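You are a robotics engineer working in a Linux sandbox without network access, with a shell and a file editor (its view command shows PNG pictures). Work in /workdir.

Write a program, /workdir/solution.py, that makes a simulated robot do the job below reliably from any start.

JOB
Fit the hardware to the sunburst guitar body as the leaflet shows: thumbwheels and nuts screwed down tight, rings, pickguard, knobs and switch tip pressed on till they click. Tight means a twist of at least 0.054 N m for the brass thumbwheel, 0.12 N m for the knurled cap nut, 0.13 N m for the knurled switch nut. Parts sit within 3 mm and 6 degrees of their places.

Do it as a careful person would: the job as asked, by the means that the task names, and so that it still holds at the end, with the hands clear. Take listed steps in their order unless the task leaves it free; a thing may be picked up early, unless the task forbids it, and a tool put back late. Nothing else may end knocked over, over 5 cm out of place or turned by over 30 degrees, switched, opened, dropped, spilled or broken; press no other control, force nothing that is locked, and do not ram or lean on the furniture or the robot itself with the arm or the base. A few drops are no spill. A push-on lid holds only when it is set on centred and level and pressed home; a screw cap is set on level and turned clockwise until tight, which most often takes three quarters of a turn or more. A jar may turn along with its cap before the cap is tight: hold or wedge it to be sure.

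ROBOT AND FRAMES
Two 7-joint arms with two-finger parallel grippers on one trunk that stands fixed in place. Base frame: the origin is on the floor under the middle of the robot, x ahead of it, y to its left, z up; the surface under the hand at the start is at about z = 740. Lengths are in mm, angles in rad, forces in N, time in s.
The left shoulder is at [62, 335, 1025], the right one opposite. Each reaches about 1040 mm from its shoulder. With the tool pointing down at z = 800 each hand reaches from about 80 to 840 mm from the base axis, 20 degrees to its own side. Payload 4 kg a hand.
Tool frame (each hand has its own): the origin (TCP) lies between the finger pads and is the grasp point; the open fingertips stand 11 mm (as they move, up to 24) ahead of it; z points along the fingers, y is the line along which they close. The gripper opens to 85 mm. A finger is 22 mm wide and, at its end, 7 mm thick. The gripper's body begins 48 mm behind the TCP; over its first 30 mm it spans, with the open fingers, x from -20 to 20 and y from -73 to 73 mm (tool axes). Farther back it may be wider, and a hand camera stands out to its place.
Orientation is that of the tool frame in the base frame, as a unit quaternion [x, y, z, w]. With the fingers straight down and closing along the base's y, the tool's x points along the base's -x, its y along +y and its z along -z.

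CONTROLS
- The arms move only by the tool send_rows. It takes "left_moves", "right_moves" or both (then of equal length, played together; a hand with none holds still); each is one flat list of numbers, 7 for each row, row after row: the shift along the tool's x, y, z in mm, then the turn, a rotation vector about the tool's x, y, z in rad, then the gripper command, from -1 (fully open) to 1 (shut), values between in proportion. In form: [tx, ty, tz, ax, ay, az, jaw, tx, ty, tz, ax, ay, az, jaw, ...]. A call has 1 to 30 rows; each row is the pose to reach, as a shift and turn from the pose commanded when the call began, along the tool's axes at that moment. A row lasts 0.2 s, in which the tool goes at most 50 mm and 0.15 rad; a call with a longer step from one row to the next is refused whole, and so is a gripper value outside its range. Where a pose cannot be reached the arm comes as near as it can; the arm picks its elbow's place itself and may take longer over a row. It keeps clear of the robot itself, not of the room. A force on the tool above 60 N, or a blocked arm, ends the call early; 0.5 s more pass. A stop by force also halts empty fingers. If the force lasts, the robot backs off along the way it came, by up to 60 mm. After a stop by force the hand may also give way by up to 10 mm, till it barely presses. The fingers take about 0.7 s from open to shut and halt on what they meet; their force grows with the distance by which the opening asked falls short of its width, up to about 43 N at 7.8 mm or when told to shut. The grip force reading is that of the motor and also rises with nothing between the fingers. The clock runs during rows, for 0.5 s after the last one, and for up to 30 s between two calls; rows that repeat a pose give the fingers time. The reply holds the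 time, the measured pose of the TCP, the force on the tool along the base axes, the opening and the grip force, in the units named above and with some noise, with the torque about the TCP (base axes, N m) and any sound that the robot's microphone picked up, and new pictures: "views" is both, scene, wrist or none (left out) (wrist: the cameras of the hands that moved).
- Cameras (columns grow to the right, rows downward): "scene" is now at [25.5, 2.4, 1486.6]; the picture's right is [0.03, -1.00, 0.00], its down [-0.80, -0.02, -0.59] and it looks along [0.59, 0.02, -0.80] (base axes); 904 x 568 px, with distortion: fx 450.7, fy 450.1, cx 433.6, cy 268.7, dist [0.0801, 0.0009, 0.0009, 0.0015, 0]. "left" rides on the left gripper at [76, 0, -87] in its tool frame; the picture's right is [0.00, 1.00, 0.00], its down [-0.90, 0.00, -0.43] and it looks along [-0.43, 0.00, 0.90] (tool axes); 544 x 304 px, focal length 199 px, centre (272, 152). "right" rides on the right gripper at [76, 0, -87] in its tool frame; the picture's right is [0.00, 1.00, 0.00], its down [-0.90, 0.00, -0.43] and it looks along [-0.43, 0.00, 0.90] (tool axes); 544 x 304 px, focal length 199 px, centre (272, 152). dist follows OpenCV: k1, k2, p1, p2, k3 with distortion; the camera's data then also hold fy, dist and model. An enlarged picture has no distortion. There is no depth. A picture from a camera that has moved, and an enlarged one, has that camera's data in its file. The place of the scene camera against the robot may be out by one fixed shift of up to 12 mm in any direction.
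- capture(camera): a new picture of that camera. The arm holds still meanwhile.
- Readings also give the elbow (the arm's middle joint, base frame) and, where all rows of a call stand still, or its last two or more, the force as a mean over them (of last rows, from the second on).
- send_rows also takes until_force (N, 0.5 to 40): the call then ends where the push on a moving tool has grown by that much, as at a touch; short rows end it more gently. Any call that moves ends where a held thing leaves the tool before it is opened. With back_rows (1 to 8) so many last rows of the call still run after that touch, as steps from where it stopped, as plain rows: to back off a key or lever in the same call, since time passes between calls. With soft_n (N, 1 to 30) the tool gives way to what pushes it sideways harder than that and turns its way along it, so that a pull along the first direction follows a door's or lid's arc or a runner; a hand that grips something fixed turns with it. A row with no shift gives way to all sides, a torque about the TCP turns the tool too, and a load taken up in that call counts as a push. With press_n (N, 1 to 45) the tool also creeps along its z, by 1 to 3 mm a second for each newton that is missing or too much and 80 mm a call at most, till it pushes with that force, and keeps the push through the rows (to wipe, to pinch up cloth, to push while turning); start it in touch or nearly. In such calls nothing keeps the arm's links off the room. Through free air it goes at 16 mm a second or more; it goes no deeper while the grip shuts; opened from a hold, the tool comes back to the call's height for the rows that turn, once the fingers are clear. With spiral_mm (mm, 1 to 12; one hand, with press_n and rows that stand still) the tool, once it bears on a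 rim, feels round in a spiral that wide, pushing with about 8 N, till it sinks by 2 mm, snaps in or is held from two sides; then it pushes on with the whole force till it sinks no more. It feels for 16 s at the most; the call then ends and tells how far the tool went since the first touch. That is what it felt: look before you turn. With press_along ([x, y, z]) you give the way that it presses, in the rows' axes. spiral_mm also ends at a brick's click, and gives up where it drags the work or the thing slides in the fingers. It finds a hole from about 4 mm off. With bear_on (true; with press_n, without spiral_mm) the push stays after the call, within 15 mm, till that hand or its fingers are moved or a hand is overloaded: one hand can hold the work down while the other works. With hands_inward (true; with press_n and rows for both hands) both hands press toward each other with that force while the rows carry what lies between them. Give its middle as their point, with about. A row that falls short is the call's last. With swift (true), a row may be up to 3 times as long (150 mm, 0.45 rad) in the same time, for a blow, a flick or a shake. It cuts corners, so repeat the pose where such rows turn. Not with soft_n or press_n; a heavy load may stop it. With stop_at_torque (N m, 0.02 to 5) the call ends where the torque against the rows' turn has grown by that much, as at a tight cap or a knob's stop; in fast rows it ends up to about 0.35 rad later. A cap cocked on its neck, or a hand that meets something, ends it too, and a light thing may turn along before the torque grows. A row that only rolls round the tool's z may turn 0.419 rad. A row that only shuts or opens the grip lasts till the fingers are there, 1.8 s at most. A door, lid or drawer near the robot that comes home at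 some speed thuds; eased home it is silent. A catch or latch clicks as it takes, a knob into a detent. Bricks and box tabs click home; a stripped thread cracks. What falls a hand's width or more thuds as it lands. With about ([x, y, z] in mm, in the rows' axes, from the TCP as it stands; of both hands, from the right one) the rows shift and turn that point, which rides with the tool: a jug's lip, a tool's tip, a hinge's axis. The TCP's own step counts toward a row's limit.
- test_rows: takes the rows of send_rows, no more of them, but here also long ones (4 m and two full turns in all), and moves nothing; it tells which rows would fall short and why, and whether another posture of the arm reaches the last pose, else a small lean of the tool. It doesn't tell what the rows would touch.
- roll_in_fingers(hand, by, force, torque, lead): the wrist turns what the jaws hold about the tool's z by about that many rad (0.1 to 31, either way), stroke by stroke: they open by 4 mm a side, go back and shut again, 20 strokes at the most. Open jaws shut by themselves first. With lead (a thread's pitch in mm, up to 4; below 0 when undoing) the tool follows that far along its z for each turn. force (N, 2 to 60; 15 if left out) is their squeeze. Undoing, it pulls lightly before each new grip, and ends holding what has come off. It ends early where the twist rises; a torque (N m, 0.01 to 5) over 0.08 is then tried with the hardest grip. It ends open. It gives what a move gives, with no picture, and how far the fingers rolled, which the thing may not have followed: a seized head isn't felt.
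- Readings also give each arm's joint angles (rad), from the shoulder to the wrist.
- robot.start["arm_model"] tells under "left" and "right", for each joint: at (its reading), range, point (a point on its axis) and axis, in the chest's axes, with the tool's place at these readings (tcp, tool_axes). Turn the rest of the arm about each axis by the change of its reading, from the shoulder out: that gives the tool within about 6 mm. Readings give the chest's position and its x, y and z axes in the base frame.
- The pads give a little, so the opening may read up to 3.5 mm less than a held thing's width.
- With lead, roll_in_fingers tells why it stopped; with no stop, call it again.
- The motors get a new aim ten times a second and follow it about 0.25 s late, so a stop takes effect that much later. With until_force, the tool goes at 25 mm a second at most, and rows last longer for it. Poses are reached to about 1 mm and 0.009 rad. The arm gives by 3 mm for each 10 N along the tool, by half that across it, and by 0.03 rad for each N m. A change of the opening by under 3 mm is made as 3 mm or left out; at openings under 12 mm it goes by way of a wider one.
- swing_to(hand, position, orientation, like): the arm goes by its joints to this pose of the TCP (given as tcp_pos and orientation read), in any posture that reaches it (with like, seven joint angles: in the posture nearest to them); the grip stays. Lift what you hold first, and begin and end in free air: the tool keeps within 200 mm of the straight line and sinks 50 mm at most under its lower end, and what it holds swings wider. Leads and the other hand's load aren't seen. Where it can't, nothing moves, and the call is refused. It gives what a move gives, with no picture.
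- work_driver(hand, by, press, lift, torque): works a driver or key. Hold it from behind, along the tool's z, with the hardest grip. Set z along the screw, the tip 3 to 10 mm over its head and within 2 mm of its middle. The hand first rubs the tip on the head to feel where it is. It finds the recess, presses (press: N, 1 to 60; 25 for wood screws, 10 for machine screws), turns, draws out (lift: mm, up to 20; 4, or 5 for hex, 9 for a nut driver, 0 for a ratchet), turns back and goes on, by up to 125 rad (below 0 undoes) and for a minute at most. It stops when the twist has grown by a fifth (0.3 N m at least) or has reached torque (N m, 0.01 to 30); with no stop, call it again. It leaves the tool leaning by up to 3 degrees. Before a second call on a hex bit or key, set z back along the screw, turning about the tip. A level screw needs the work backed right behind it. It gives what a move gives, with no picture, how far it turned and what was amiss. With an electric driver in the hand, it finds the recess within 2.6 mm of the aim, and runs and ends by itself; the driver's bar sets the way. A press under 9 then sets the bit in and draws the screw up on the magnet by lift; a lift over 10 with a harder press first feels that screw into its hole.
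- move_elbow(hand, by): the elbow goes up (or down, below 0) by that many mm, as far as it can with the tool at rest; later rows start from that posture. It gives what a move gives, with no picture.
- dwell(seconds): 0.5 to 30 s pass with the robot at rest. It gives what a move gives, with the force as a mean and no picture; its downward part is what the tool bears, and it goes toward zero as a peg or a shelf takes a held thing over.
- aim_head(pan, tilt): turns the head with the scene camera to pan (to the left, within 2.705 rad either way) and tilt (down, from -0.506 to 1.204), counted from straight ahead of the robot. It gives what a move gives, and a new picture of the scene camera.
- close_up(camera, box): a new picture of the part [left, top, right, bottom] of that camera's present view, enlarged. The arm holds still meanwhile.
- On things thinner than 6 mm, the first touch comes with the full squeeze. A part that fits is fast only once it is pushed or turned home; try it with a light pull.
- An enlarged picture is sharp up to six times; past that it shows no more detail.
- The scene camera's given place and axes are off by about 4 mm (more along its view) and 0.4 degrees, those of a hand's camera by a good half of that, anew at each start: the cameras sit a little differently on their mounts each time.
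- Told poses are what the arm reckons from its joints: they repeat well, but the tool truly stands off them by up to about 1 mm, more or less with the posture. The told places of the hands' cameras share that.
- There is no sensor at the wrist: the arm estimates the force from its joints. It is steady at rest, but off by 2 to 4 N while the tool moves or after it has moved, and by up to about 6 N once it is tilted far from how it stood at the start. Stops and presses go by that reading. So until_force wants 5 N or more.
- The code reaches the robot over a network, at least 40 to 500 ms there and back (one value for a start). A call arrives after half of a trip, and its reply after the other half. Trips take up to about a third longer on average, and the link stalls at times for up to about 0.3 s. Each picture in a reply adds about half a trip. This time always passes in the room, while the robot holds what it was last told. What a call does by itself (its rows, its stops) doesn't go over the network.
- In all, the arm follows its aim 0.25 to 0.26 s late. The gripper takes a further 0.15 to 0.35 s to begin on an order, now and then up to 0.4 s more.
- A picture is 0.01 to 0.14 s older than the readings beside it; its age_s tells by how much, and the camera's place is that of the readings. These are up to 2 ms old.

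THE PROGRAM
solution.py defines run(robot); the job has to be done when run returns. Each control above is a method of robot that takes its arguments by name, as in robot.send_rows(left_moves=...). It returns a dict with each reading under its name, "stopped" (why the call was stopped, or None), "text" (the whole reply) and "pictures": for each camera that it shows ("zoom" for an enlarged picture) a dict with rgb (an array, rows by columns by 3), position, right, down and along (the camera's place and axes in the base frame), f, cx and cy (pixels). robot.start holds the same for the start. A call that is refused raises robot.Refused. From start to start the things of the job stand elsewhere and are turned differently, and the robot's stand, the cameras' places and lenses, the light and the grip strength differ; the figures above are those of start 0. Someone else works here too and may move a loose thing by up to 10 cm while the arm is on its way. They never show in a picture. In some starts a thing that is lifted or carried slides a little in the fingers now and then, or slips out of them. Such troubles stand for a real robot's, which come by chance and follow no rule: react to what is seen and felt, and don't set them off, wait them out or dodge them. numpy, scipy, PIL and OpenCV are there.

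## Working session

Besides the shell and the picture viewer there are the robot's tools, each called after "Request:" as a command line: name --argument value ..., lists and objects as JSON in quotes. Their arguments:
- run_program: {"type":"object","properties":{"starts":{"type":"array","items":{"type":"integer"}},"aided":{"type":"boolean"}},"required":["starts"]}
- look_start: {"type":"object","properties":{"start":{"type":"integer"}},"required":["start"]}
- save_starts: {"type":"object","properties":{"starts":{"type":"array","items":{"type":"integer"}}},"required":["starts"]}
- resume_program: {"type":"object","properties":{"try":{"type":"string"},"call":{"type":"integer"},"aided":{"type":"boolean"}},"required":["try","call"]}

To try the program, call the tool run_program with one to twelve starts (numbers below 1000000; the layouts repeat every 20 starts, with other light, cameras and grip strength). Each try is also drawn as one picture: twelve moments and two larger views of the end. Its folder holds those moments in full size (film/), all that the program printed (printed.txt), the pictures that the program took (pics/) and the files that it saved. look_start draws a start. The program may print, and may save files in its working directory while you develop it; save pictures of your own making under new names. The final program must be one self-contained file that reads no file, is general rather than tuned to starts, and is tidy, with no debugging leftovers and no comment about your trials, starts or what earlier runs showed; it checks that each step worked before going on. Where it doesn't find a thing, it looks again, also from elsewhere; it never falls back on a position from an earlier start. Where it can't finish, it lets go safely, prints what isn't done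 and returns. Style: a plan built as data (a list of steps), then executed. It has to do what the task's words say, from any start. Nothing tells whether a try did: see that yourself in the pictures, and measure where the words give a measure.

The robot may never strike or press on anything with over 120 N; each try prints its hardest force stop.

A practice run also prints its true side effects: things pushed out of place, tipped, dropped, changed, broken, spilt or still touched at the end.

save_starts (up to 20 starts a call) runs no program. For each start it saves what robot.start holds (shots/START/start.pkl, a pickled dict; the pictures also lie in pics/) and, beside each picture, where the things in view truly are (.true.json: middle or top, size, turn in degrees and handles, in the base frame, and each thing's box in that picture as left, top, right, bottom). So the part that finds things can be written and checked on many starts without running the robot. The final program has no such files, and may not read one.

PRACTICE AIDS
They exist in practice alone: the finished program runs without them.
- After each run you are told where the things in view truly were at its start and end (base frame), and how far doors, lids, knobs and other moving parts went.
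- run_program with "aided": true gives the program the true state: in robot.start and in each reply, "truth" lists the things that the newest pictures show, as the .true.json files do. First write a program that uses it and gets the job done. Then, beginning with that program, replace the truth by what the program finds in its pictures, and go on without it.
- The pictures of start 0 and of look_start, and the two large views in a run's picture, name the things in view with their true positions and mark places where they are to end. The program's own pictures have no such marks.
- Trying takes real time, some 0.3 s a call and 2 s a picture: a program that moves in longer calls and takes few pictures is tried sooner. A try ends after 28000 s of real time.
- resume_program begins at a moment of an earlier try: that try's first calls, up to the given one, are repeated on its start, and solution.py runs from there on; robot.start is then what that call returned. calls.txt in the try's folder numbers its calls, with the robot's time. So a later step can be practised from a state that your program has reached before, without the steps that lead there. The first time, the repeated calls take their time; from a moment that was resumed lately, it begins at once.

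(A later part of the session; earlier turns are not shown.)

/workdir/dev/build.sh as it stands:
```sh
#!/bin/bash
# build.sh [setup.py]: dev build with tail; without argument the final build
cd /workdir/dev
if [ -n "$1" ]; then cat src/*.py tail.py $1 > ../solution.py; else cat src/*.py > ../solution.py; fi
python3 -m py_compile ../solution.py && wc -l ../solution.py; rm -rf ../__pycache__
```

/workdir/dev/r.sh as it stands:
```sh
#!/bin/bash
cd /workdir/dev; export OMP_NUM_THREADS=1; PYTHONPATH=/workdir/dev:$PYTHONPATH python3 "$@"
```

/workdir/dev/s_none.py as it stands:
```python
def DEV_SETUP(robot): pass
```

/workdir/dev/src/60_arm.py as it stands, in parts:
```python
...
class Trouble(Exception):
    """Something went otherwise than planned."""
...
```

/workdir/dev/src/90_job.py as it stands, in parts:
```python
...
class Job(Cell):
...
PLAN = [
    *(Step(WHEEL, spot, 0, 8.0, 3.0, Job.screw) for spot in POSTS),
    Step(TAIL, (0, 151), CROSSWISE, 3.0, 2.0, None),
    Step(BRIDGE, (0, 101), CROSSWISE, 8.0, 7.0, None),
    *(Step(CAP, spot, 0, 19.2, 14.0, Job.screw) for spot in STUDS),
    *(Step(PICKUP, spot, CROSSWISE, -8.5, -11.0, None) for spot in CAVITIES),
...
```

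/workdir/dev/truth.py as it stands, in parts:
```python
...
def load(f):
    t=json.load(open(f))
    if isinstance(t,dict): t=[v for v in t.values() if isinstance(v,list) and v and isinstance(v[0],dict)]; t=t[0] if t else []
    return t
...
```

```bash
cd /workdir/dev/src; cat 60_arm.py 70_grasp.py 80_cell.py
```

```text
# ---------------------------------------------------------------- the gripper's shape

def fingertips(opening):
    """How far the fingertips stand ahead of the TCP."""
    return np.sqrt(57.5 ** 2 - (opening / 2 - 5.5) ** 2) - 33


def block(*ranges, spacing=25):
    marks = [np.linspace(a, b, int(np.ceil(abs(b - a) / spacing)) + 1) for a, b in ranges]
    return np.stack(np.meshgrid(*marks), -1).reshape(-1, 3)


HOUSING = np.vstack([
    block((-22, 22), (-75, 75), (-48, -73)), block((56, 104), (-32, 32), (-80, -124)),
    block((-58, -34), (-36, 36), (-86, -132)), block((30, 72), (-50, 50), (-132, -168)),
    [(50 * np.cos(a), 50 * np.sin(a), z) for a in np.arange(10) * np.pi / 5 for z in range(-110, -360, -45)]])


def gripper_points(opening, play=0.0):
    """Points on the gripper in its tool frame, with room for each finger to open by play."""
    return np.vstack([HOUSING, [(x, side * (opening / 2 + share * (thick + play)), fingertips(opening) - back)
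                                for back, thick in ((0, 7.5), (6, 13), (20, 13), (39, 32)) for side in (-1, 1)
                                for share in (0, 0.33, 0.67, 1) for x in np.linspace(-11, 11, 5)]])


def clearance(poses, points, relief):
    """How far the points stay above the relief at each of the poses, given in the body's frame."""
    poses = np.asarray(poses, np.float32)
    spots = points.astype(np.float32) @ np.swapaxes(poses[..., :3, :3], -1, -2) + poses[..., None, :3, 3]
    return (spots[..., 2] - read_chart(relief, spots)).min(-1)


# ---------------------------------------------------------------- the arms

class Trouble(Exception):
    """Something went otherwise than planned."""


UPPER_ARM, FOREARM, HAND = 421.0, 314.0, 310.0
SPANS = np.array([270.0, 713.0])
ROLL = 2.6
WIDE_OPEN = 85.0


class Link:
    """The robot, with its latest readings and the sounds heard so far."""

    def __init__(self, robot):
        self.robot, self.state, self.sounds = robot, robot.start, []

    def call(self, control, **arguments):
        try:
            reply = getattr(self.robot, control)(**arguments)
        except self.robot.Refused as refusal:
            raise Trouble(f"{control} was refused: {refusal}") from refusal
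        self.state = {**self.state, **reply}
        self.sounds += re.findall(r"heard: (.*)", reply["text"])
        return reply

    def close_up(self, camera, box):
        return self.call("close_up", camera=camera, box=box)["pictures"]["zoom"]


class Arm:
    """One arm with its gripper and camera. Its roll is the last joint's angle, zero with the camera outward."""

    def __init__(self, link, name):
        self.link, self.name = link, name
        self.side = 1 if name == "left" else -1
        self.shoulder = np.add(link.state["chest position"], link.state["arm_model"][name]["point"][1])
        self.lens = View(link.state["pictures"][name], self.pose)
        self.eye = inverse(self.pose) @ self.lens.told
        self.mount = np.eye(4)
        self.opening = WIDE_OPEN
        self.load = None

    def reading(self, key):
        return self.link.state[f"{self.name}_{key}"]

    @property
    def pose(self):
        return frame(self.reading("tcp_pos"), Rotation.from_quat(self.reading("orientation")).as_rotvec())

    @property
    def roll_now(self):
        joint = -self.side * self.reading("joint angles")[6]
        return joint + (self.roll(self.pose) - joint + np.pi) % (2 * np.pi) - np.pi

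    def forearm(self, position, axis):
        """The span from shoulder to wrist, and the way the forearm points with the elbow up."""
        out = position - HAND * axis - self.shoulder
        span = np.linalg.norm(out, axis=-1)
        cos = np.clip((span ** 2 + FOREARM ** 2 - UPPER_ARM ** 2) / (2 * span * FOREARM), -1, 1)[..., None]
        return span, cos * unit(out) - np.sqrt(1 - cos ** 2) * square(UP, unit(out))

    def roll(self, poses):
        x, axis = poses[..., :3, 0], poses[..., :3, 2]
        ahead = square(self.forearm(poses[..., :3, 3], axis)[1], axis)
        return np.arctan2(dot(np.cross(x, ahead), axis), dot(x, ahead))

    def strain(self, poses):
        """How awkward tool poses are for this arm; infinite beyond its joints' range."""
        axis, roll = poses[..., :3, 2], self.roll(poses)
        span, forearm = self.forearm(poses[..., :3, 3], axis)
        usable = ((span > SPANS[0]) & (span < SPANS[1]) & (np.abs(roll) < ROLL) & (dot(forearm, axis) > -0.35)
                  & (dot(axis, square(-UP, forearm)) > 0.2))
        lean = np.arccos(np.clip(-axis[..., 2], -1, 1))
        return np.where(usable, 0.8 * lean + np.maximum(span - 690, 0) / 200 + 0.015 * np.abs(roll - self.roll_now), np.inf)

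    def posed(self, position, roll, axis=-UP):
        """The tool's pose at a position, pointing as nearly along the axis as the arm's span allows."""
        out = position - self.shoulder
        far = np.linalg.norm(out)
        limits = np.arccos(np.clip((far ** 2 + HAND ** 2 - SPANS ** 2) / (2 * far * HAND), -1, 1))
        angle = np.clip(np.arccos(dot(axis, out) / far), *limits)
        axis = np.cos(angle) * unit(out) + np.sin(angle) * square(axis, unit(out))
        ahead = square(self.forearm(position, axis)[1], axis)
        x = np.cos(roll) * ahead + np.sin(roll) * np.cross(ahead, axis)
        return np.r_[np.c_[x, np.cross(axis, x), axis, position], [[0, 0, 0, 1]]]

    def eased(self, pose):
        return self.posed(pose[:3, 3], np.clip(self.roll(pose), -ROLL - 0.2, ROLL + 0.2), pose[:3, 2])

    def path(self, stops):
        """Poses a row apart along straight lines through the stops."""
        poses, last = [], np.r_[self.pose[:3, 3], self.pose[:3, 2], self.roll_now]
        for stop in stops:
            first, last = last, np.r_[stop[:3, 3], stop[:3, 2], self.roll(stop)]

            def at(share):
                way = first + share * (last - first)
                return self.posed(way[:3], way[6], unit(way[3:6]))

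            shares = np.linspace(0, 1, 25)
            fine = [at(share) for share in shares]
            rows = np.r_[0, np.cumsum([max(d / 42, t / 0.13, 1e-6) for d, t in map(gap, fine, fine[1:])])]
            poses += map(at, np.interp(np.linspace(0, rows[-1], int(rows[-1]) + 2)[1:], rows, shares))
        return poses

    def send(self, steps, **options):
        """Play rows of (shift, turn) in the tool's axes. Tells whether a stop that was asked for ended them."""
        rows = [float(v) for step in steps for v in (*step, 1 - 2 * self.opening / WIDE_OPEN)]
        stopped = self.link.call("send_rows", **{f"{self.name}_moves": rows}, **options)["stopped"]
        if self.load and self.reading("gripper_width") < self.load.kind.width - 6:
            raise Trouble(f"the {self.load.kind.name} slipped from the fingers")
        if stopped and not options:
            raise Trouble(stopped)
        return bool(stopped)

    def play(self, poses, **options):
        return self.send([(*step[:3, 3], *turn_of(step)) for step in inverse(self.pose) @ np.array(poses)], **options)

    def follow(self, poses):
        """Go along a path through free air and come to rest at its end."""
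        poses = poses + poses[-1:] * 2
        for first in range(0, len(poses), 23):
            leg = poses[first:first + 23]
            self.play(leg)
            if gap(self.pose, leg[-1])[0] > 15:
                raise Trouble(f"the {self.name} arm fell short")

    def line(self, goal, pace, **options):
        """Go straight to a pose near by, at about pace mm a row."""
        distance, angle = gap(self.pose, goal)
        count = min(28, int(max(distance / pace, angle / 0.06)) + 1)
        step = inverse(self.pose) @ goal
        shares = np.r_[np.arange(1, count + 1) / count, 1, 1]
        return self.send(shares[:, None] * np.r_[step[:3, 3], turn_of(step)], **options)

    def creep_to(self, goal, rises):
        """Come down to just over a pose in stages, taking out most of the joints' sideways error at each."""
        self.line(moved(goal, rises[0] * UP), 10)
        for rise in rises[1:]:
            error = (self.pose - goal)[:3, 3] * [1, 1, 0]
            self.line(moved(goal, rise * UP + 0.35 * error), 3)

    def rise(self, height):
        self.line(self.eased(moved(self.pose, height * UP)), 8)

    def jaws(self, opening):
        self.opening = opening
        self.send([np.zeros(6)])

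    def picture(self, points, margin):
        """A close-up of the points from the hand's camera."""
        box = self.lens.box_round(carry(inverse(self.pose @ self.eye), points), margin)
        picture = self.link.close_up(self.name, box)
        return View(picture, self.pose, self.mount)


# ---------------------------------------------------------------- choosing grips

ACROSS = spin(np.pi / 2) @ POINT_DOWN
PITCHES = np.radians([0, *(sign * a for a in (6, 12, 18, 25, 35, 45, 55, 65, 78, 90) for sign in (-1, 1))])
FINGER_PLAY = 4.5

Grip = namedtuple("Grip", "cost arm grasp pick goal")
NO_GRIP = Grip(np.inf, None, None, None, None)


@lru_cache(maxsize=None)
def grasps(kind):
    """Costs and tool poses, in the part's frame, of the ways to hold it across its width, the best first."""
    low, high = kind.waist
    tip = fingertips(kind.width)
    heights = np.linspace(low - 1, high, 60)
    wanted, ways = min(high - low + 1, 10), []
    shifts = [(0, x) for x in (0, -4, 4, -8, 8)] if kind.round else [(y, 0) for y in (0, -10, 10, -20, 20)]
    sides = [np.eye(4)] if len(kind.turns) > 1 else [np.eye(4), spin(np.pi)]
    for pitch, (along, aside), depth, side in product(PITCHES, shifts, np.arange(-7, 9, 0.7), sides):
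        grasp = frame((0, along, (low + high) / 2), (pitch, 0, 0)) @ ACROSS @ frame((aside, 0, depth - tip)) @ side
        x, _, z = carry(inverse(grasp), (0, along, 0) + heights[:, None] * UP).T
        held = ((np.abs(x) < 10.5) & (z < tip)) * (high - low + 1) / len(heights)
        if held[heights >= low].sum() > min(2.0, 0.6 * (high - low)):
            ways.append((max(1 - held.sum() / wanted, 0) ** 2 + 0.2 * abs(pitch) + 0.02 * abs(aside)
                         + 0.012 * abs(along) + 0.003 * abs(depth), grasp))
    ways.sort(key=lambda way: way[0])
    return tuple(np.array(column) for column in zip(*ways))


def crowding(poses, points, reliefs):
    """What it costs that the gripper comes near things at these poses; infinite where it would touch them."""
    close, roomy = (clearance(poses, points, relief) for relief in reliefs)
    return np.where(close > 0.2, 0.1 * np.maximum(2.5 - close, 0) ** 2 + 0.2 * (roomy < 0), np.inf)


def best_grip(kind, source, goal, arms, body, reliefs):
    """The easiest way for one hand to take a part from the source to the goal, both in the body's frame.

    A long part may be taken with the tool leaning sideways, as it rights itself between the pads.
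    """
    leans = [0] if kind.round else [0, -0.1, 0.1, -0.2, 0.2, -0.3, 0.3]
    pivot = frame((0, 0, kind.waist.mean()))
    sources = np.array([source @ turn @ pivot @ frame(turn=(0, lean, 0)) @ inverse(pivot)
                        for turn in kind.turns for lean in leans])
    goals = goal @ np.array(kind.turns)
    costs, ways = grasps(kind)
    best = NO_GRIP
    for first in range(0, len(costs), 100):
        if costs[first] >= best.cost:
            break
        cost, way = costs[first:first + 100], ways[first:first + 100, None]
        picks, places = sources @ way, goals @ way
        at_pick = crowding(picks, gripper_points(kind.width, FINGER_PLAY), reliefs)
        at_pick = at_pick + 2 * np.abs(leans * len(kind.turns))
        at_place = crowding(places, gripper_points(kind.width, FINGER_PLAY - 2), reliefs)
        for arm in arms:
            taking, leaving = at_pick + arm.strain(body @ picks), at_place + arm.strain(body @ places)
            total = cost + taking.min(1) + leaving.min(1)
            i = total.argmin()
            if total[i] < best.cost:
                best = Grip(total[i], arm, way[i, 0], picks[i, taking[i].argmin()], goals[leaving[i].argmin()])
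    return best


def stages(kind, arms, body, relief):
    """Poses in which a part can be laid down on a free, flat spot that is near to both arms, upright ones first."""
    spots = carry(body, np.dstack([CHART, 0 * relief]))
    far = np.max([np.linalg.norm(spots - arm.shoulder, axis=2) for arm in arms], 0) / 100
    ways = [spin(a) for a in ([0] if kind.round else np.arange(2 * 4 // len(kind.turns)) * np.pi / 4)]
    if kind.round:
        ways += [spin(a) @ frame(turn=(np.pi / 2, 0, 0)) for a in np.arange(6) * np.pi / 3]
    for way in ways:
        outline = kind.footprint(way)
        for level in (2, 8):
            flat, busy = cv2.erode(np.float32(relief == level), np.ones((7, 7))), (relief > 8) | ~patch(BENCH)
            score, place, _ = best_match(200 * flat - far, 50 * busy, [stencil(outline, 28)])
            if score > 185:
                yield moved(way, (*place, level - kind.levels(way)[0]))


# ---------------------------------------------------------------- moving and looking round the bench

class Cell:
    """Both arms at the bench, with what is known of the things on it. Parts' poses are in the body's frame."""

    def __init__(self, robot):
        self.link = Link(robot)
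        self.arms = [Arm(self.link, "left"), Arm(self.link, "right")]
        self.scene = View(robot.start["pictures"]["scene"])
        self.body = self.body_in_scene = self.bare_views = self.busy_arm = None
        self.loose, self.fitted = [], []

    def reliefs(self):
        """The heights of all things on the bench, grown by a close and by a roomy margin."""
        blocks = [(np.add(box(1.5, 1.5), place), edges[:, 2].max(), 1) for place, edges in UPRIGHTS.items()]
        blocks += [(kind.footprint(pose), kind.levels(pose)[1], 0.5) for kind, pose in self.fitted]
        blocks += [(kind.footprint(pose), kind.levels(pose)[1] + 5, 2.5) for kind, pose in self.loose]
        return [relief_of(blocks, grow) for grow in (1.5, 5)]

    def headroom(self, arm, poses, relief):
        points = gripper_points(arm.opening)
        if arm.load:
            points = np.vstack([points, carry(arm.load.pose, arm.load.kind.shell[::3])])
        return clearance(inverse(self.body) @ np.array(poses), points, relief)

    def travel(self, arm, goal):
        """Go to a pose, straight if the way is free, else higher up and farther from the leaflet."""
        if self.busy_arm not in (None, arm):
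            self.park(self.busy_arm)
        self.busy_arm = arm
        reliefs = self.reliefs()

        def aside(pose, height, limit):
            x, y, z = carry(inverse(self.body), pose[:3, 3])
            return arm.posed(carry(self.body, (min(x, limit), y, max(z, height))), arm.roll(pose), pose[:3, 2])

        for detour in [None, (120, np.inf), (120, 90), (200, 90), (120, 20), (260, 20)]:
            poses = arm.path([aside(end, *detour) for end in (arm.pose, goal) if detour] + [goal])
            rooms = [self.headroom(arm, [arm.pose, *poses], relief) for relief in reliefs]
            if all(room.min() > min(12, room[0], room[-1]) - 1 for room in rooms):
                return arm.follow(poses)
        raise Trouble(f"no free way for the {arm.name} arm")

    def park(self, arm):
        goal = arm.posed(np.array([380.0, 520 * arm.side, 1050]), np.clip(arm.roll_now, -2.3, 2.3))
        if self.body is None:
            arm.follow(arm.path([goal]))
        else:
            self.travel(arm, goal)
        self.busy_arm = None

    def handiest(self, pose):
        """The arm that has to lean least to point down at a pose; the one at work if there is little in it."""
        above = carry(self.body, pose[:3, 3] + 30 * UP)
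        return min(self.arms, key=lambda arm: tilt_of(arm.posed(above, 0) @ POINT_DOWN)
                   + np.linalg.norm(above - arm.shoulder) / 1e5 - 0.01 * (arm is self.busy_arm))

    def look(self, arm, points, margin, apart=45, roll=None):
        """Two close-ups of the points, given in the body's frame, from either side with the empty hand."""
        points = carry(self.body, points)
        place, relief = points.mean(0), self.reliefs()[1]
        outward = square(place - arm.shoulder, UP)
        roll = arm.roll_now if roll is None else roll
        if arm.opening < WIDE_OPEN:
            arm.jaws(WIDE_OPEN)
        for lean, turn in sorted(product((0, 0.25, 0.5, -0.25), np.linspace(-2.4, 2.4, 13)),
                                 key=lambda way: abs(way[0]) + 0.1 * abs(way[1] - roll)):
            axis = arm.posed(place + 100 * UP, turn, unit(lean * outward - UP))[:3, 2]
            centre = arm.posed(place - 110 * axis, turn, axis)
            stops = [arm.eased(centre @ frame((-15, y, 0))) for y in (-apart, apart)]
            if self.headroom(arm, stops, relief).min() > 12:
                return self.pictures_from(arm, stops, points, margin)
        raise Trouble("no room to look")

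    def pictures_from(self, arm, stops, points, margin):
        views = []
        for stop in sorted(stops, key=lambda stop: gap(stop, arm.pose)[0]):
            self.travel(arm, stop)
            views.append(arm.picture(points, margin))
        return views

    def scene_views(self):
        """The left and the right half of the bench from the scene camera, with the arms out of the way."""
        if self.busy_arm:
            self.park(self.busy_arm)
        seen = inverse(self.scene.camera) @ self.body_in_scene
        return [View(self.link.close_up("scene", self.scene.box_round(carry(seen, block((-190, 300), ys, (0, 40))), 55)))
                for ys in ((0, 540), (-560, 0))]

    def hand_views(self):
        """The left and the right half of the bench from the hands' cameras."""
        views = []
        for arm in self.arms:
            above = arm.posed(carry(self.body, (70, 290 * arm.side, 380)), 0)
            views += self.pictures_from(arm, [above], carry(self.body, [(70, 290 * arm.side, 0)]), 1000)
        return views

    def find_body(self):
        """Find the body with the scene camera, turning the head if need be."""
        for aim in [None, (0.0, 0.9), (0.3, 0.8), (-0.3, 0.8)]:
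            if aim:
                self.scene = View(self.link.call("aim_head", pan=aim[0], tilt=aim[1])["pictures"]["scene"])
            self.body_in_scene = rough = spot_body(View(self.link.close_up("scene", [0, 0, *self.scene.rgb.shape[1::-1]])))
            self.bare_views = self.scene_views()
            guesses = [moved(rough, rise * UP) @ spin(turn) for rise in (-12, -4, 4, 12) for turn in (-0.05, 0, 0.05)]
            self.body_in_scene, support = search(BODY_EDGES, self.bare_views, guesses, lattice(36, 1.5), 1.3,
                                                 [3, 3, 6, 0.007, 0.007, 0.02], keep=4)
            if support > 0.55:
                self.body = frame((*self.body_in_scene[:2, 3], TABLE), (0, 0, turn_of(self.body_in_scene)[2]))
                return
        raise Trouble("the guitar body was not found")

    def calibrate(self, arm):
        """Measure how the hand's camera sits, and where exactly the body lies."""
        for x, y in [(-22, 0), (-22, 100), (-30, 50)][::-arm.side]:
            views = []
            for aside, roll in zip((-30, 0, 30), np.copysign(1, arm.roll_now) * np.array([2.4, 0.3, -1.8])):
                stop = arm.posed(carry(self.body, (x, y + aside, FACE + 75)), roll)
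                views += self.pictures_from(arm, [stop], carry(self.body, [(x, y, FACE)]), 105)
            mount, body, support = calibrate(views, self.body)
            if support > 0.6:
                arm.mount, self.body = mount, body
                return
        raise Trouble(f"the {arm.name} hand's camera does not make out the body")
```

```bash
cd /workdir/dev/src; cat 90_job.py
```

```text
# ---------------------------------------------------------------- the work

class Step(namedtuple("Step", "kind spot heading let_go home finish")):
    """Set a part on a spot of the body. It is let go at one height over the face and ends at another."""

    def seat(self, height):
        return frame((*self.spot, FACE + height), (0, 0, self.heading))


class Job(Cell):
    def __init__(self, robot, plan):
        super().__init__(robot)
        self.todo = list(plan)
        self.taken_from = None

    def prepare(self):
        for arm in self.arms:
            self.park(arm)
        self.find_body()
        self.survey(self.bare_views)
        for arm in self.arms:
            self.calibrate(arm)

    def survey(self, views=None, wanted=None, not_these=(), by_hand=False):
        """Note where the parts that are still to be fitted seem to lie."""
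        views = views or (self.hand_views() if by_hand else self.scene_views())
        sight = (views, views, self.body) if by_hand else (views, self.bare_views, self.body_in_scene)
        kinds = sorted((step.kind for step in self.todo), key=PLAINEST_FIRST.index)
        self.loose = spot_parts(*sight, kinds, self.fitted)
        if not_these:
            self.loose[:0] = spot_parts(*sight, [wanted], self.fitted + not_these)

    def measure(self, part):
        """The exact pose of a part that seems to lie near a pose, and the pictures' support; None if it isn't there."""
        kind, arm = part.kind, self.handiest(part.pose)
        points = carry(part.pose, kind.shell)
        floors = {*FURNITURE[patch(kind.footprint(part.pose), 18)].clip(0, FACE), min(kind.levels(part.pose)[0], 70)}
        place, heading = kind.middle(self.body @ part.pose), np.arctan2(*(self.body @ part.pose)[:2, 1] * [-1, 1])

        def fit(sort, upset=False):
            return locate(sort, views, place, heading, TABLE + np.unique(np.round(list(floors))), upset)

        views = self.look(arm, points, 24)
        pose, support = fit(kind)
        if support < 0.5 or tilt_of(pose) > 0.7:
            views += self.look(arm, points, 24, apart=75, roll=arm.roll_now - np.copysign(1.6, arm.roll_now))
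            pose, support = fit(kind, upset=True)
        rivals = {other for other in PLAINEST_FIRST if other.colour == kind.colour and other.round == kind.round}
        if support < 0.36 or (support < 0.6 and any(fit(other)[1] > support + 0.05 for other in rivals - {kind})):
            return None
        return inverse(self.body) @ pose, support

    def find(self, kind):
        """Find and measure a loose part of this kind, looking again and from elsewhere if need be."""
        missed = []
        for attempt in range(8):
            part = next((part for part in self.loose if part.kind is kind), None)
            found = part and self.measure(part)
            if found:
                pose, support = found
                self.loose = [other for other in self.loose if other is not part
                              and not read_chart(patch(kind.footprint(pose), 3), other.pose[:3, 3])]
                return Part(kind, pose), support
            missed = missed + [part] if part and attempt % 4 else []
            self.survey(wanted=kind, not_these=missed, by_hand=attempt >= 4)
        raise Trouble(f"the {kind.name} was not found")

    def plan_move(self, part, seat):
        """A grip that takes the part to its seat, or first to a spot from which that is easier."""
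        reliefs = self.reliefs()

        def grip_for(source, goal):
            return best_grip(part.kind, source, goal, self.arms, self.body, reliefs)

        direct = best = grip_for(part.pose, seat)
        least = direct.cost
        for stage in stages(part.kind, self.arms, self.body, reliefs[0]) if least > 1.0 else ():
            relay = grip_for(part.pose, stage)
            total = relay.cost + 0.5 + (grip_for(stage, seat).cost if relay.cost < least else 0)
            if total < least:
                best, least = relay, total
            if least < 1.4:
                break
        if best is NO_GRIP:
            raise Trouble(f"no way to take hold of the {part.kind.name}")
        return best, best is direct

    def pick(self, part, support, grip):
        kind, arm = part.kind, grip.arm
        pose, tool = self.body @ part.pose, self.body @ grip.pick
        self.travel(arm, arm.eased(moved(tool, 45 * square(UP, tool[:3, 1]))))
        view = arm.picture(carry(pose, kind.shell), 12)
        now, still = search(kind.edges, [view], [pose], lattice(4, 0.6), 0.6, [0.7, 0.7, 0.3, 0.005, 0.005, kind.yaw / 5])
        if still < 0.6 * support:
            raise Trouble(f"the {kind.name} is no longer where it was")
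        tool = moved(tool, (kind.middle(now) - kind.middle(pose)) * [1, 1, 0])
        arm.jaws(kind.width + 2 * FINGER_PLAY)
        arm.line(moved(tool, 28 * square(UP, tool[:3, 1])), 8)
        if arm.line(tool, 2.5, until_force=8) and gap(arm.pose, tool)[0] > 2.5:
            raise Trouble(f"the fingers met something over the {kind.name}")
        arm.jaws(0)
        if not -4 < arm.reading("gripper_width") - kind.width < 2:
            raise Trouble(f"the fingers did not close on the {kind.name}")
        arm.load, self.taken_from = Part(kind, inverse(grip.grasp)), part
        arm.rise(45)

    def check_load(self, arm):
        """Measure how the part sits in the fingers."""
        kind, pose = arm.load.kind, arm.pose @ arm.load.pose
        view = arm.picture(carry(pose, kind.shell), 12)
        pose, support = refit_held(kind, view, arm.pose @ arm.load.pose)
        if support > 0.25:
            arm.load = Part(kind, inverse(arm.pose) @ pose)

    def let_go(self, arm):
        kind, arm.load = arm.load.kind, None
        arm.jaws(kind.width + 5)
        arm.rise(45)

    def lay_down(self, arm, goal):
        kind = arm.load.kind
        self.travel(arm, arm.eased(moved(self.body @ goal @ inverse(arm.load.pose), 40 * UP)))
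        self.check_load(arm)
        tool = self.body @ goal @ inverse(arm.load.pose)
        arm.line(moved(tool, 14 * UP), 8)
        arm.line(moved(tool, -0.5 * UP), 1.5, until_force=6)
        self.loose.insert(0, Part(kind, goal))
        self.let_go(arm)

    def fetch(self, step):
        """Take a part for the step in a grip that reaches its seat. Returns the arm and the part's turn on the seat."""
        for _ in range(4):
            part, support = self.find(step.kind)
            try:
                grip, direct = self.plan_move(part, step.seat(step.let_go))
                self.pick(part, support, grip)
            except Trouble:
                self.loose.append(part)
                raise
            if direct:
                return grip.arm, inverse(step.seat(step.let_go)) @ grip.goal
            self.lay_down(grip.arm, grip.goal)
        raise Trouble(f"the {step.kind.name} could not be brought to its seat")

    def landmarks(self, step):
        """The edges that show round a step's seat, in the seat's frame."""
        edges = np.vstack([BODY_EDGES, *(posed_edges(kind.edges, pose) for kind, pose in self.fitted)])
        cover = relief_of([(kind.footprint(pose), kind.levels(pose)[1], 0) for kind, pose in self.fitted])
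        seat = step.seat(step.let_go)
        near = read_chart(patch(step.kind.footprint(seat), 3), edges)
        return posed_edges(edges[near & (edges[:, 2] > read_chart(cover, edges) - 0.3)], inverse(seat))

    def insert(self, arm, step, turn):
        """Line the held part up with its seat by sight, lower it there and let go."""
        kind, marks = step.kind, self.landmarks(step)
        seat = self.body @ step.seat(step.let_go)
        tool = seat @ turn @ inverse(arm.load.pose)
        stops = [arm.eased(moved(tool @ frame((-15, side * (38 + kind.width / 2), -30)), 45 * UP)) for side in (-1, 1)]
        views = self.pictures_from(arm, stops, carry(seat, marks[:, :3]), 9)
        seat, support = search(marks, views, [seat], lattice(4, 0.4, (-1, 0, 1)), 0.4, [1, 1, 0.5, 1e-4, 1e-4, kind.yaw / 8])
        if support < 0.3:
            raise Trouble(f"the seat of the {kind.name} is not to be seen")
        self.check_load(arm)
        tool, entry = seat @ turn @ inverse(arm.load.pose), marks[:, 2].max()
        self.travel(arm, arm.eased(moved(tool, (entry + 22) * UP)))
        arm.creep_to(tool, entry + np.array([12, 7, 3]))
        arm.line(moved(tool, 0.35 * (arm.pose - tool)[:3, 3] * [1, 1, 0]), 1.2, until_force=7)
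        if (arm.pose - tool)[2, 3] > 2.7:
            arm.send(np.zeros((8, 6)), press_n=9, spiral_mm=3, press_along=(-arm.pose[2, :3]).tolist())
            arm.send([np.r_[2.5 * arm.pose[2, :3], 0, 0, 0]] * 3)
        if (arm.pose - tool)[2, 3] > 3.5:
            raise Trouble(f"the {kind.name} does not go onto its seat")
        self.let_go(arm)

    def inspect(self, step):
        """The pose of the part on the step's seat, or None if it isn't there or is askew."""
        kind, seat = step.kind, step.seat(step.home)
        edges = kind.edges[kind.edges[:, 2] >= -step.home]
        views = self.look(self.handiest(seat), carry(seat, edges[:, :3]), 12)
        shifts = lattice(3, 0.5, np.arange(-1, step.let_go - step.home + 3, 0.7))
        pose, support = search(edges, views, [self.body @ seat], shifts, 0.5, [1, 1, 1, 0.01, 0.01, kind.yaw / 3])
        pose = inverse(self.body) @ pose
        if support > 0.33 and np.linalg.norm((pose - seat)[:2, 3]) < 3 and gap(pose, seat)[1] < 0.1:
            return pose
        return None

    def screw(self, step, pose):
        """Turn the part down stroke by stroke, till it twice stops the hardest grip's twist."""
        kind, arm = step.kind, self.busy_arm
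        spot = carry(self.body, (*pose[:2, 3], FACE + step.home + GRIP_ABOVE[kind]))
        axis = arm.posed(spot + fingertips(kind.width) * UP, 0)[:3, 2]
        start = arm.posed(spot - fingertips(kind.width) * axis, ROLL, axis)
        self.travel(arm, arm.eased(moved(start, 40 * UP)))
        arm.jaws(kind.width + 8)
        arm.creep_to(start, (28, 20))
        if arm.line(start, 2.5, until_force=8) and gap(arm.pose, start)[0] > 2.5:
            raise Trouble(f"the fingers met something over the {kind.name}")
        angles = np.cumsum([0] + [0.12] * 4 + [0.39] * 12)
        turned, stalls = 0.0, 0
        for stroke in range(30):
            arm.opening, push = 0, 1.2 * (stroke == 0)
            stopped = arm.send([np.zeros(6)] + [(0, 0, push, 0, 0, a) for a in angles], stop_at_torque=STALL_TORQUE)
            if arm.reading("gripper_width") < kind.width - 5:
                raise Trouble(f"the {kind.name} is gone from its seat")
            angle = ROLL - arm.roll_now
            turned, stalls = turned + angle, stalls + 1 if stopped and angle < 0.6 else int(stopped)
            arm.jaws(kind.width + 8)
            if stalls == 2 or turned > MOST_TURNS * 2 * np.pi:
                break
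            arm.send([(0, 0, 0, 0, 0, -a) for a in np.linspace(0, angle, int(angle / 0.4) + 2)[1:]])
            if gap(arm.pose, start)[0] > 0.7:
                arm.line(start, 2)
        arm.rise(45)

    def press(self, step, pose):
        """Push straight down on the part with the fingertips till it clicks."""
        kind, arm = step.kind, self.busy_arm
        opening = kind.width - 5 if kind is RING else 0
        tip = frame(pose[:3, 3] + (kind.height + fingertips(opening)) * UP, (0, 0, step.heading))
        tools = self.body @ tip @ np.array([spin(a) for a in np.arange(0, 6.2, 0.5 if kind.round else np.pi)]) @ ACROSS
        tool = min(tools, key=lambda tool: abs(arm.roll(tool) - np.clip(arm.roll_now, -1.4, 1.4)))
        self.travel(arm, arm.eased(moved(tool, 30 * UP)))
        arm.jaws(opening)
        tool = arm.eased(tool)
        for force in (30, 40):
            arm.creep_to(tool, (14, 8, 4))
            arm.line(moved(tool, -16 * UP), 0.8, until_force=force)
            if self.clicked():
                break
        arm.rise(45)

    def clicked(self):
        return any("snap" in sound or "click" in sound for sound in self.link.sounds)

    def recover(self):
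        """After a mishap, get the working hand clear, and put back what it still holds."""
        arm = self.busy_arm
        if arm is None:
            return
        if arm.load and arm.reading("gripper_width") < arm.load.kind.width - 6:
            arm.load = None
        if not arm.load:
            arm.jaws(min(arm.reading("gripper_width") + 8, WIDE_OPEN))
        arm.rise(np.clip(TABLE + 125 - arm.pose[2, 3], 0, 60))
        if arm.load:
            self.lay_down(arm, self.taken_from.pose)

    def carry_out(self, step):
        """Do one step, making good what goes wrong on the way."""
        placed, finished = False, False
        for _ in range(ATTEMPTS):
            try:
                if not placed:
                    arm, turn = self.fetch(step)
                    self.link.sounds.clear()
                    self.insert(arm, step, turn)
                    placed, finished = True, step.finish is None
                pose = self.inspect(step)
                if pose is None:
                    placed = False
                    self.loose.insert(0, Part(step.kind, step.seat(step.let_go)))
                elif finished and pose[2, 3] < FACE + step.home + 1.5:
                    self.fitted.append(Part(step.kind, step.seat(step.home)))
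                    return
                else:
                    (step.finish or Job.press)(self, step, pose)
                    finished = True
            except Trouble as trouble:
                print(f"{step.kind.name}: {trouble}")
                self.recover()
        raise Trouble(f"the {step.kind.name} could not be fitted")


ATTEMPTS = 10
STALL_TORQUE = 0.26
MOST_TURNS = 9
GRIP_ABOVE = {WHEEL: -0.3, CAP: 3.5, NUT: 2.2}
CROSSWISE = np.pi / 2

PLAN = [
    *(Step(WHEEL, spot, 0, 8.0, 3.0, Job.screw) for spot in POSTS),
    Step(TAIL, (0, 151), CROSSWISE, 3.0, 2.0, None),
    Step(BRIDGE, (0, 101), CROSSWISE, 8.0, 7.0, None),
    *(Step(CAP, spot, 0, 19.2, 14.0, Job.screw) for spot in STUDS),
    *(Step(PICKUP, spot, CROSSWISE, -8.5, -11.0, None) for spot in CAVITIES),
    *(Step(RING, spot, CROSSWISE, 2.5, 0.0, Job.press) for spot in CAVITIES),
    Step(GUARD, (-74, -49), 0, 8.3, 5.1, Job.press),
    *(Step(kind, spot, 0, 4.0, 2.3, Job.press) for kind, spot in zip((BLACK, GOLD, GOLD), POTS)),
    Step(WASHER, SWITCH, 0, 3.5, 0.2, None),
    Step(NUT, SWITCH, 0, 7.8, 1.7, Job.screw),
    Step(TIP, SWITCH, 0, 18.0, 15.0, Job.press),
]


def run(robot):
    job = Job(robot, PLAN)
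    try:
        job.prepare()
        while job.todo:
            job.carry_out(job.todo[0])
            job.todo.pop(0)
    except Trouble as trouble:
        print(f"Stopped: {trouble}. Not fitted: {', '.join(step.kind.name for step in job.todo)}.")
    try:
        job.recover()
        if job.busy_arm:
            job.park(job.busy_arm)
    except Trouble as trouble:
        print(f"The hands could not be parked: {trouble}.")
```

```bash
cd /workdir/dev; cat truth.py pk.py last.sh t_scene.py; ls ../shots/0 ../shots/0/pics; cat ../shots/0/pics/*scene*.true.json | head -c 3000
```

```text
import json,glob,numpy as np
def load(f):
    t=json.load(open(f))
    if isinstance(t,dict): t=[v for v in t.values() if isinstance(v,list) and v and isinstance(v[0],dict)]; t=t[0] if t else []
    return t
def things(s):
    T={}
    for f in glob.glob(f'/workdir/shots/{s}/pics/*.true.json'):
        for x in load(f): T[(x['name'],tuple(x.get('centre',x.get('top',[0]))))]=x
    return list(T.values())
import pickle,glob,sys,numpy as np,cv2
sys.path.insert(0,'/workdir/dev')
from sheet import sheet
def data(s):
    d=sorted(x for x in glob.glob(f'/workdir/runs/*_start{s}') if glob.glob(x+'/things.pkl'))[-1]
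    return pickle.load(open(d+'/mypics.pkl','rb')),pickle.load(open(d+'/things.pkl','rb'))
#!/bin/bash
d=$(ls -d /workdir/runs/* | tail -1); echo $d; cut -c1-${1:-230} $d/printed.txt
from load import *
from truth import things
import time
from t_parts import KN
KN=dict(KN); KN['amber switch tip']=TIP
ORDER=[k for k in(GUARD,RING,PICKUP,TAIL,BRIDGE,WASHER,GOLD,BLACK,WHEEL,NUT,CAP,TIP) for _ in range(k.count)]
def undist(p):
    K=np.array([[p['f'],0,p['cx']-.5],[0,p['fy'],p['cy']-.5],[0,0,1]]); K2=K.copy(); K2[1,1]=p['f']
    q=dict(p); q['rgb']=cv2.undistort(p['rgb'],K,np.array(p['dist']),None,K2); return q
def report(s,found,T,body):
    bad=[]; E=[]
    for k,p in zip(ORDER,found):
        c=[t for t in T if KN.get(t['name']) is k]
        if not c: continue
        w=carry(body,p[:3,3]); d=min(np.linalg.norm(w[:2]-t['centre'][:2]) for t in c)
        if d>14:
            near=min(T,key=lambda t:np.linalg.norm(w[:2]-np.array(t.get('centre',[0,0]))[:2])); bad.append('%s@%s%s'%(k.name,np.round(p[:2,3]).astype(int),'='+near['name'][-10:] if np.linalg.norm(w[:2]-near['centre'][:2])<16 else ''))
        else: E.append(d)
    print(s,'max err %.0f'%max(E),bad)
def draw(views,stand,found):
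    thing,col,large=colour_charts(views,stand); o=[v.sample(v.rgb,v.project(carry(stand,np.dstack([CHART,12+0*thing])))) for v in views]
    im=np.where((CHART[...,1]>0)[...,None],o[0],o[1])[:,:,::-1].copy(); im[large]//=2
    for k,p in zip(ORDER,found):
        c=((k.footprint(p)-CHART[0,0])/GRAIN)[:,::-1]; cv2.polylines(im,[c.astype(np.int32)],True,(0,0,255))
    im=im[::-1,::-1].copy()
    for k,p in zip(ORDER,found):
        if k.round: c=(CHART[-1,-1]-p[:2,3])/GRAIN; cv2.putText(im,k.name.split()[-1][:3] if k is not CAP else 'cap',(int(c[1])+8,int(c[0])),0,.35,(0,255,255))
    return im[40:440,50:900]
if __name__=='__main__':
  ims=[]
  for s in map(int,sys.argv[1].split(',')):
    T=things(s); w=[t for t in T if t['name']=='switch washer'][0]; body=frame(np.array(w['centre'])-[2,-276,16])
    p=undist(pickle.load(open(f'/workdir/shots/{s}/start.pkl','rb'))['pictures']['scene']); v=View(p); t0=time.time()
    b=spot_body(v); e=b[:3,3]-body[:3,3]
    st,sup=search(BODY_EDGES,[v],[moved(b,r*UP)@spin(t) for r in(-12,0,12) for t in(-.03,0,.03)],lattice(30,1.5),1.5,[3,3,6,.007,.007,.01],keep=3)
    print('body',e,turn_of(b)[2].round(2),st[:3,3]-body[:3,3],round(sup,2),end=' ')
    if np.linalg.norm(st[:2,3]-b[:2,3])>22 or sup<.4: st=b
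    found=spot_parts([v,v],[v,v],st,ORDER,[]); report(s,found,T,body); ims.append((str(s),draw([v,v],st,found)))
  print(time.time()-t0); sheet(ims,'/tmp/s.png',2,1)
../shots/0:
pics
start.pkl

../shots/0/pics:
000_left.json
000_left.png
000_left.true.json
000_right.json
000_right.png
000_right.true.json
000_scene.json
000_scene.png
000_scene.true.json
{"time_s": 0.0, "things": [{"name": "chrome pickup", "centre": [799.0, 328.0, 752.0], "size": [38.0, 70.0, 24.0], "yaw": 19.0, "tilt": 0, "foot_top_z": [740.0, 764.0], "box": [289, 180, 323, 203]}, {"name": "chrome pickup", "centre": [433.0, 298.0, 760.0], "size": [38.0, 70.0, 24.0], "yaw": -8.0, "tilt": 0, "foot_top_z": [748.0, 772.0], "box": [259, 312, 305, 340]}, {"name": "saddle bridge", "centre": [666.0, -414.0, 754.0], "size": [13.0, 89.0, 14.0], "yaw": 66.0, "tilt": 22, "foot_top_z": [739.0, 769.0], "box": [633, 226, 645, 255]}, {"name": "tailpiece bar", "centre": [645.0, -316.0, 754.0], "size": [19.0, 103.0, 12.0], "yaw": 47.0, "tilt": 0, "foot_top_z": [748.0, 760.0], "box": [578, 231, 610, 263]}, {"name": "switch washer", "centre": [555.0, -276.0, 756.0], "size": [34.0, 34.0, 2.0], "yaw": -90.0, "tilt": 0, "foot_top_z": [755.0, 757.0], "box": [573, 274, 591, 288]}, {"name": "pickup ring", "centre": [497.0, 506.0, 748.0], "size": [47.0, 89.0, 8.0], "yaw": -125.0, "tilt": 6, "foot_top_z": [740.0, 757.0], "box": [155, 277, 210, 322]}, {"name": "pickup ring", "centre": [416.0, 410.0, 752.0], "size": [47.0, 89.0, 8.0], "yaw": 101.0, "tilt": 0, "foot_top_z": [748.0, 756.0], "box": [202, 312, 236, 360]}, {"name": "black pickguard", "centre": [676.0, 372.0, 757.0], "size": [140.0, 48.0, 3.0], "yaw": -90.0, "tilt": 0, "foot_top_z": [756.0, 759.0], "box": [244, 219, 307, 237]}, {"name": "brass thumbwheel", "centre": [495.0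, -321.0, 757.0], "size": [19.0, 19.0, 4.0], "yaw": -90.0, "tilt": 0, "foot_top_z": [755.0, 759.0], "box": [606, 302, 617, 311]}, {"name": "knurled cap nut", "centre": [614.0, -249.0, 754.0], "size": [16.0, 16.0, 12.0], "yaw": -97.0, "tilt": 0, "foot_top_z": [748.0, 760.0], "box": [560, 253, 569, 262]}, {"name": "brass thumbwheel", "centre": [495.0, -266.0, 757.0], "size": [19.0, 19.0, 4.0], "yaw": -90.0, "tilt": 0, "foot_top_z": [755.0, 759.0], "box": [577, 301, 588, 310]}, {"name": "knurled cap nut", "centre": [525.0, -489.0, 746.0], "size": [16.0, 16.0, 12.0], "yaw": -45.0, "tilt": 0, "foot_top_z": [740.0, 752.0], "box": [691, 294, 704, 304]}, {"name": "gold volume knob", "centre": [409.0, -470.0, 748.0], "size": [25.0, 25.0, 15.0], "yaw": 134.0, "tilt": 0, "foot_top_z": [740.0, 755.0], "box": [698, 345, 718, 362]}, {"name": "gold volume knob", "centre": [388.0, -313.0, 753.0], "size": [25.0, 25.0, 15.0], "yaw": -102.0, "tilt": 32, "foot_top_z": [738.0, 767.0], "box": [611, 352, 628, 367]}, {"name": "black tone knob", "centre": [659.0, -470.0, 748.0], "size": [25.0, 25.0, 15.0], "yaw": -1.0, "tilt": 0, "foot_top_z": [740.0, 755.0], "box": [659, 239, 675, 251]}, {"name": "knurled switch nut", "centre": [555.0, -331.0, 758.0], "size": [19.0, 19.0, 6.0], "yaw": -90.0, "tilt": 0, "foot_top_z": [755.0, 761.0], "box": [605, 276, 616, 285]}]}
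```

View /workdir/start0/pics/000_scene.png

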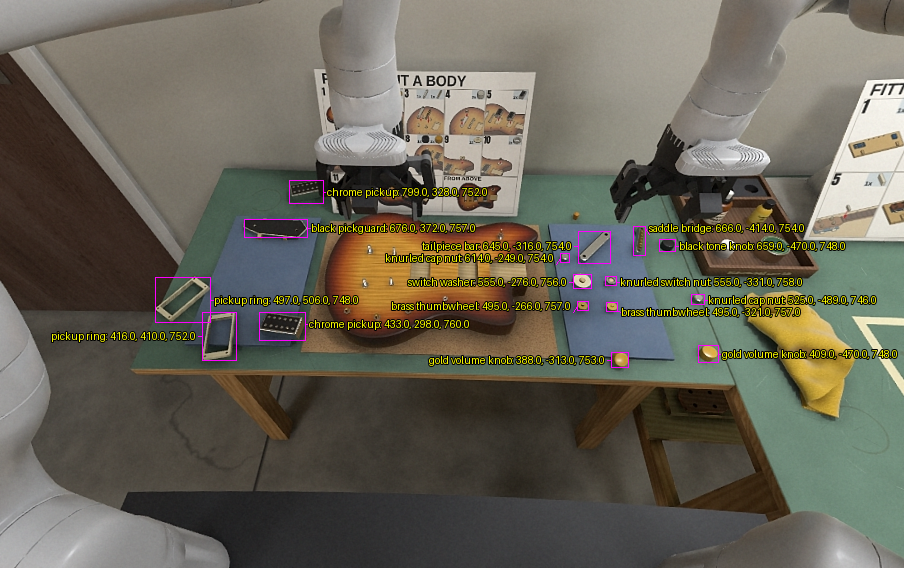

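```bash
cd /workdir/dev; cat > mk_setup.py <<'E'
# usage: mk_setup.py "0:0,1,2 3:6,7" -> s_sub.py ; each start does only those plan steps (others stay known as loose)
import sys,pickle
tab={}
for item in sys.argv[1].split():
    s,steps=item.split(':')
    st=pickle.load(open(f'/workdir/shots/{s}/start.pkl','rb'))
    tab[tuple(round(v) for v in st['left_tcp_pos'])]=[int(x) for x in steps.split(',') if x]
open('/workdir/dev/s_sub.py','w').write('''def DEV_SETUP(robot):
    tab = %r
    first = min(tab.items(), key=lambda kv: np.linalg.norm(np.subtract(kv[0], robot.start['left_tcp_pos'])))[1]
    PLAN[:] = [PLAN[i] for i in first] + [s for i, s in enumerate(PLAN) if i not in first]
    go = Job.carry_out
    def limited(self, step):
        if len(self.fitted) >= len(first): raise Trouble('dev limit')
        go(self, step)
    Job.carry_out = limited
''' % tab)
E
./r.sh mk_setup.py "0:0,1,3 3:6,8,10 9:11,14,15,16 12:2,4,5"; cat s_sub.py; ./build.sh s_sub.py
```

```text
def DEV_SETUP(robot):
    tab = {(452, 89, 1055): [0, 1, 3], (446, 112, 1045): [6, 8, 10], (455, 66, 1090): [11, 14, 15, 16], (376, 12, 1102): [2, 4, 5]}
    first = min(tab.items(), key=lambda kv: np.linalg.norm(np.subtract(kv[0], robot.start['left_tcp_pos'])))[1]
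    PLAN[:] = [PLAN[i] for i in first] + [s for i, s in enumerate(PLAN) if i not in first]
    go = Job.carry_out
    def limited(self, step):
        if len(self.fitted) >= len(first): raise Trouble('dev limit')
        go(self, step)
    Job.carry_out = limited
1408 ../solution.py
```

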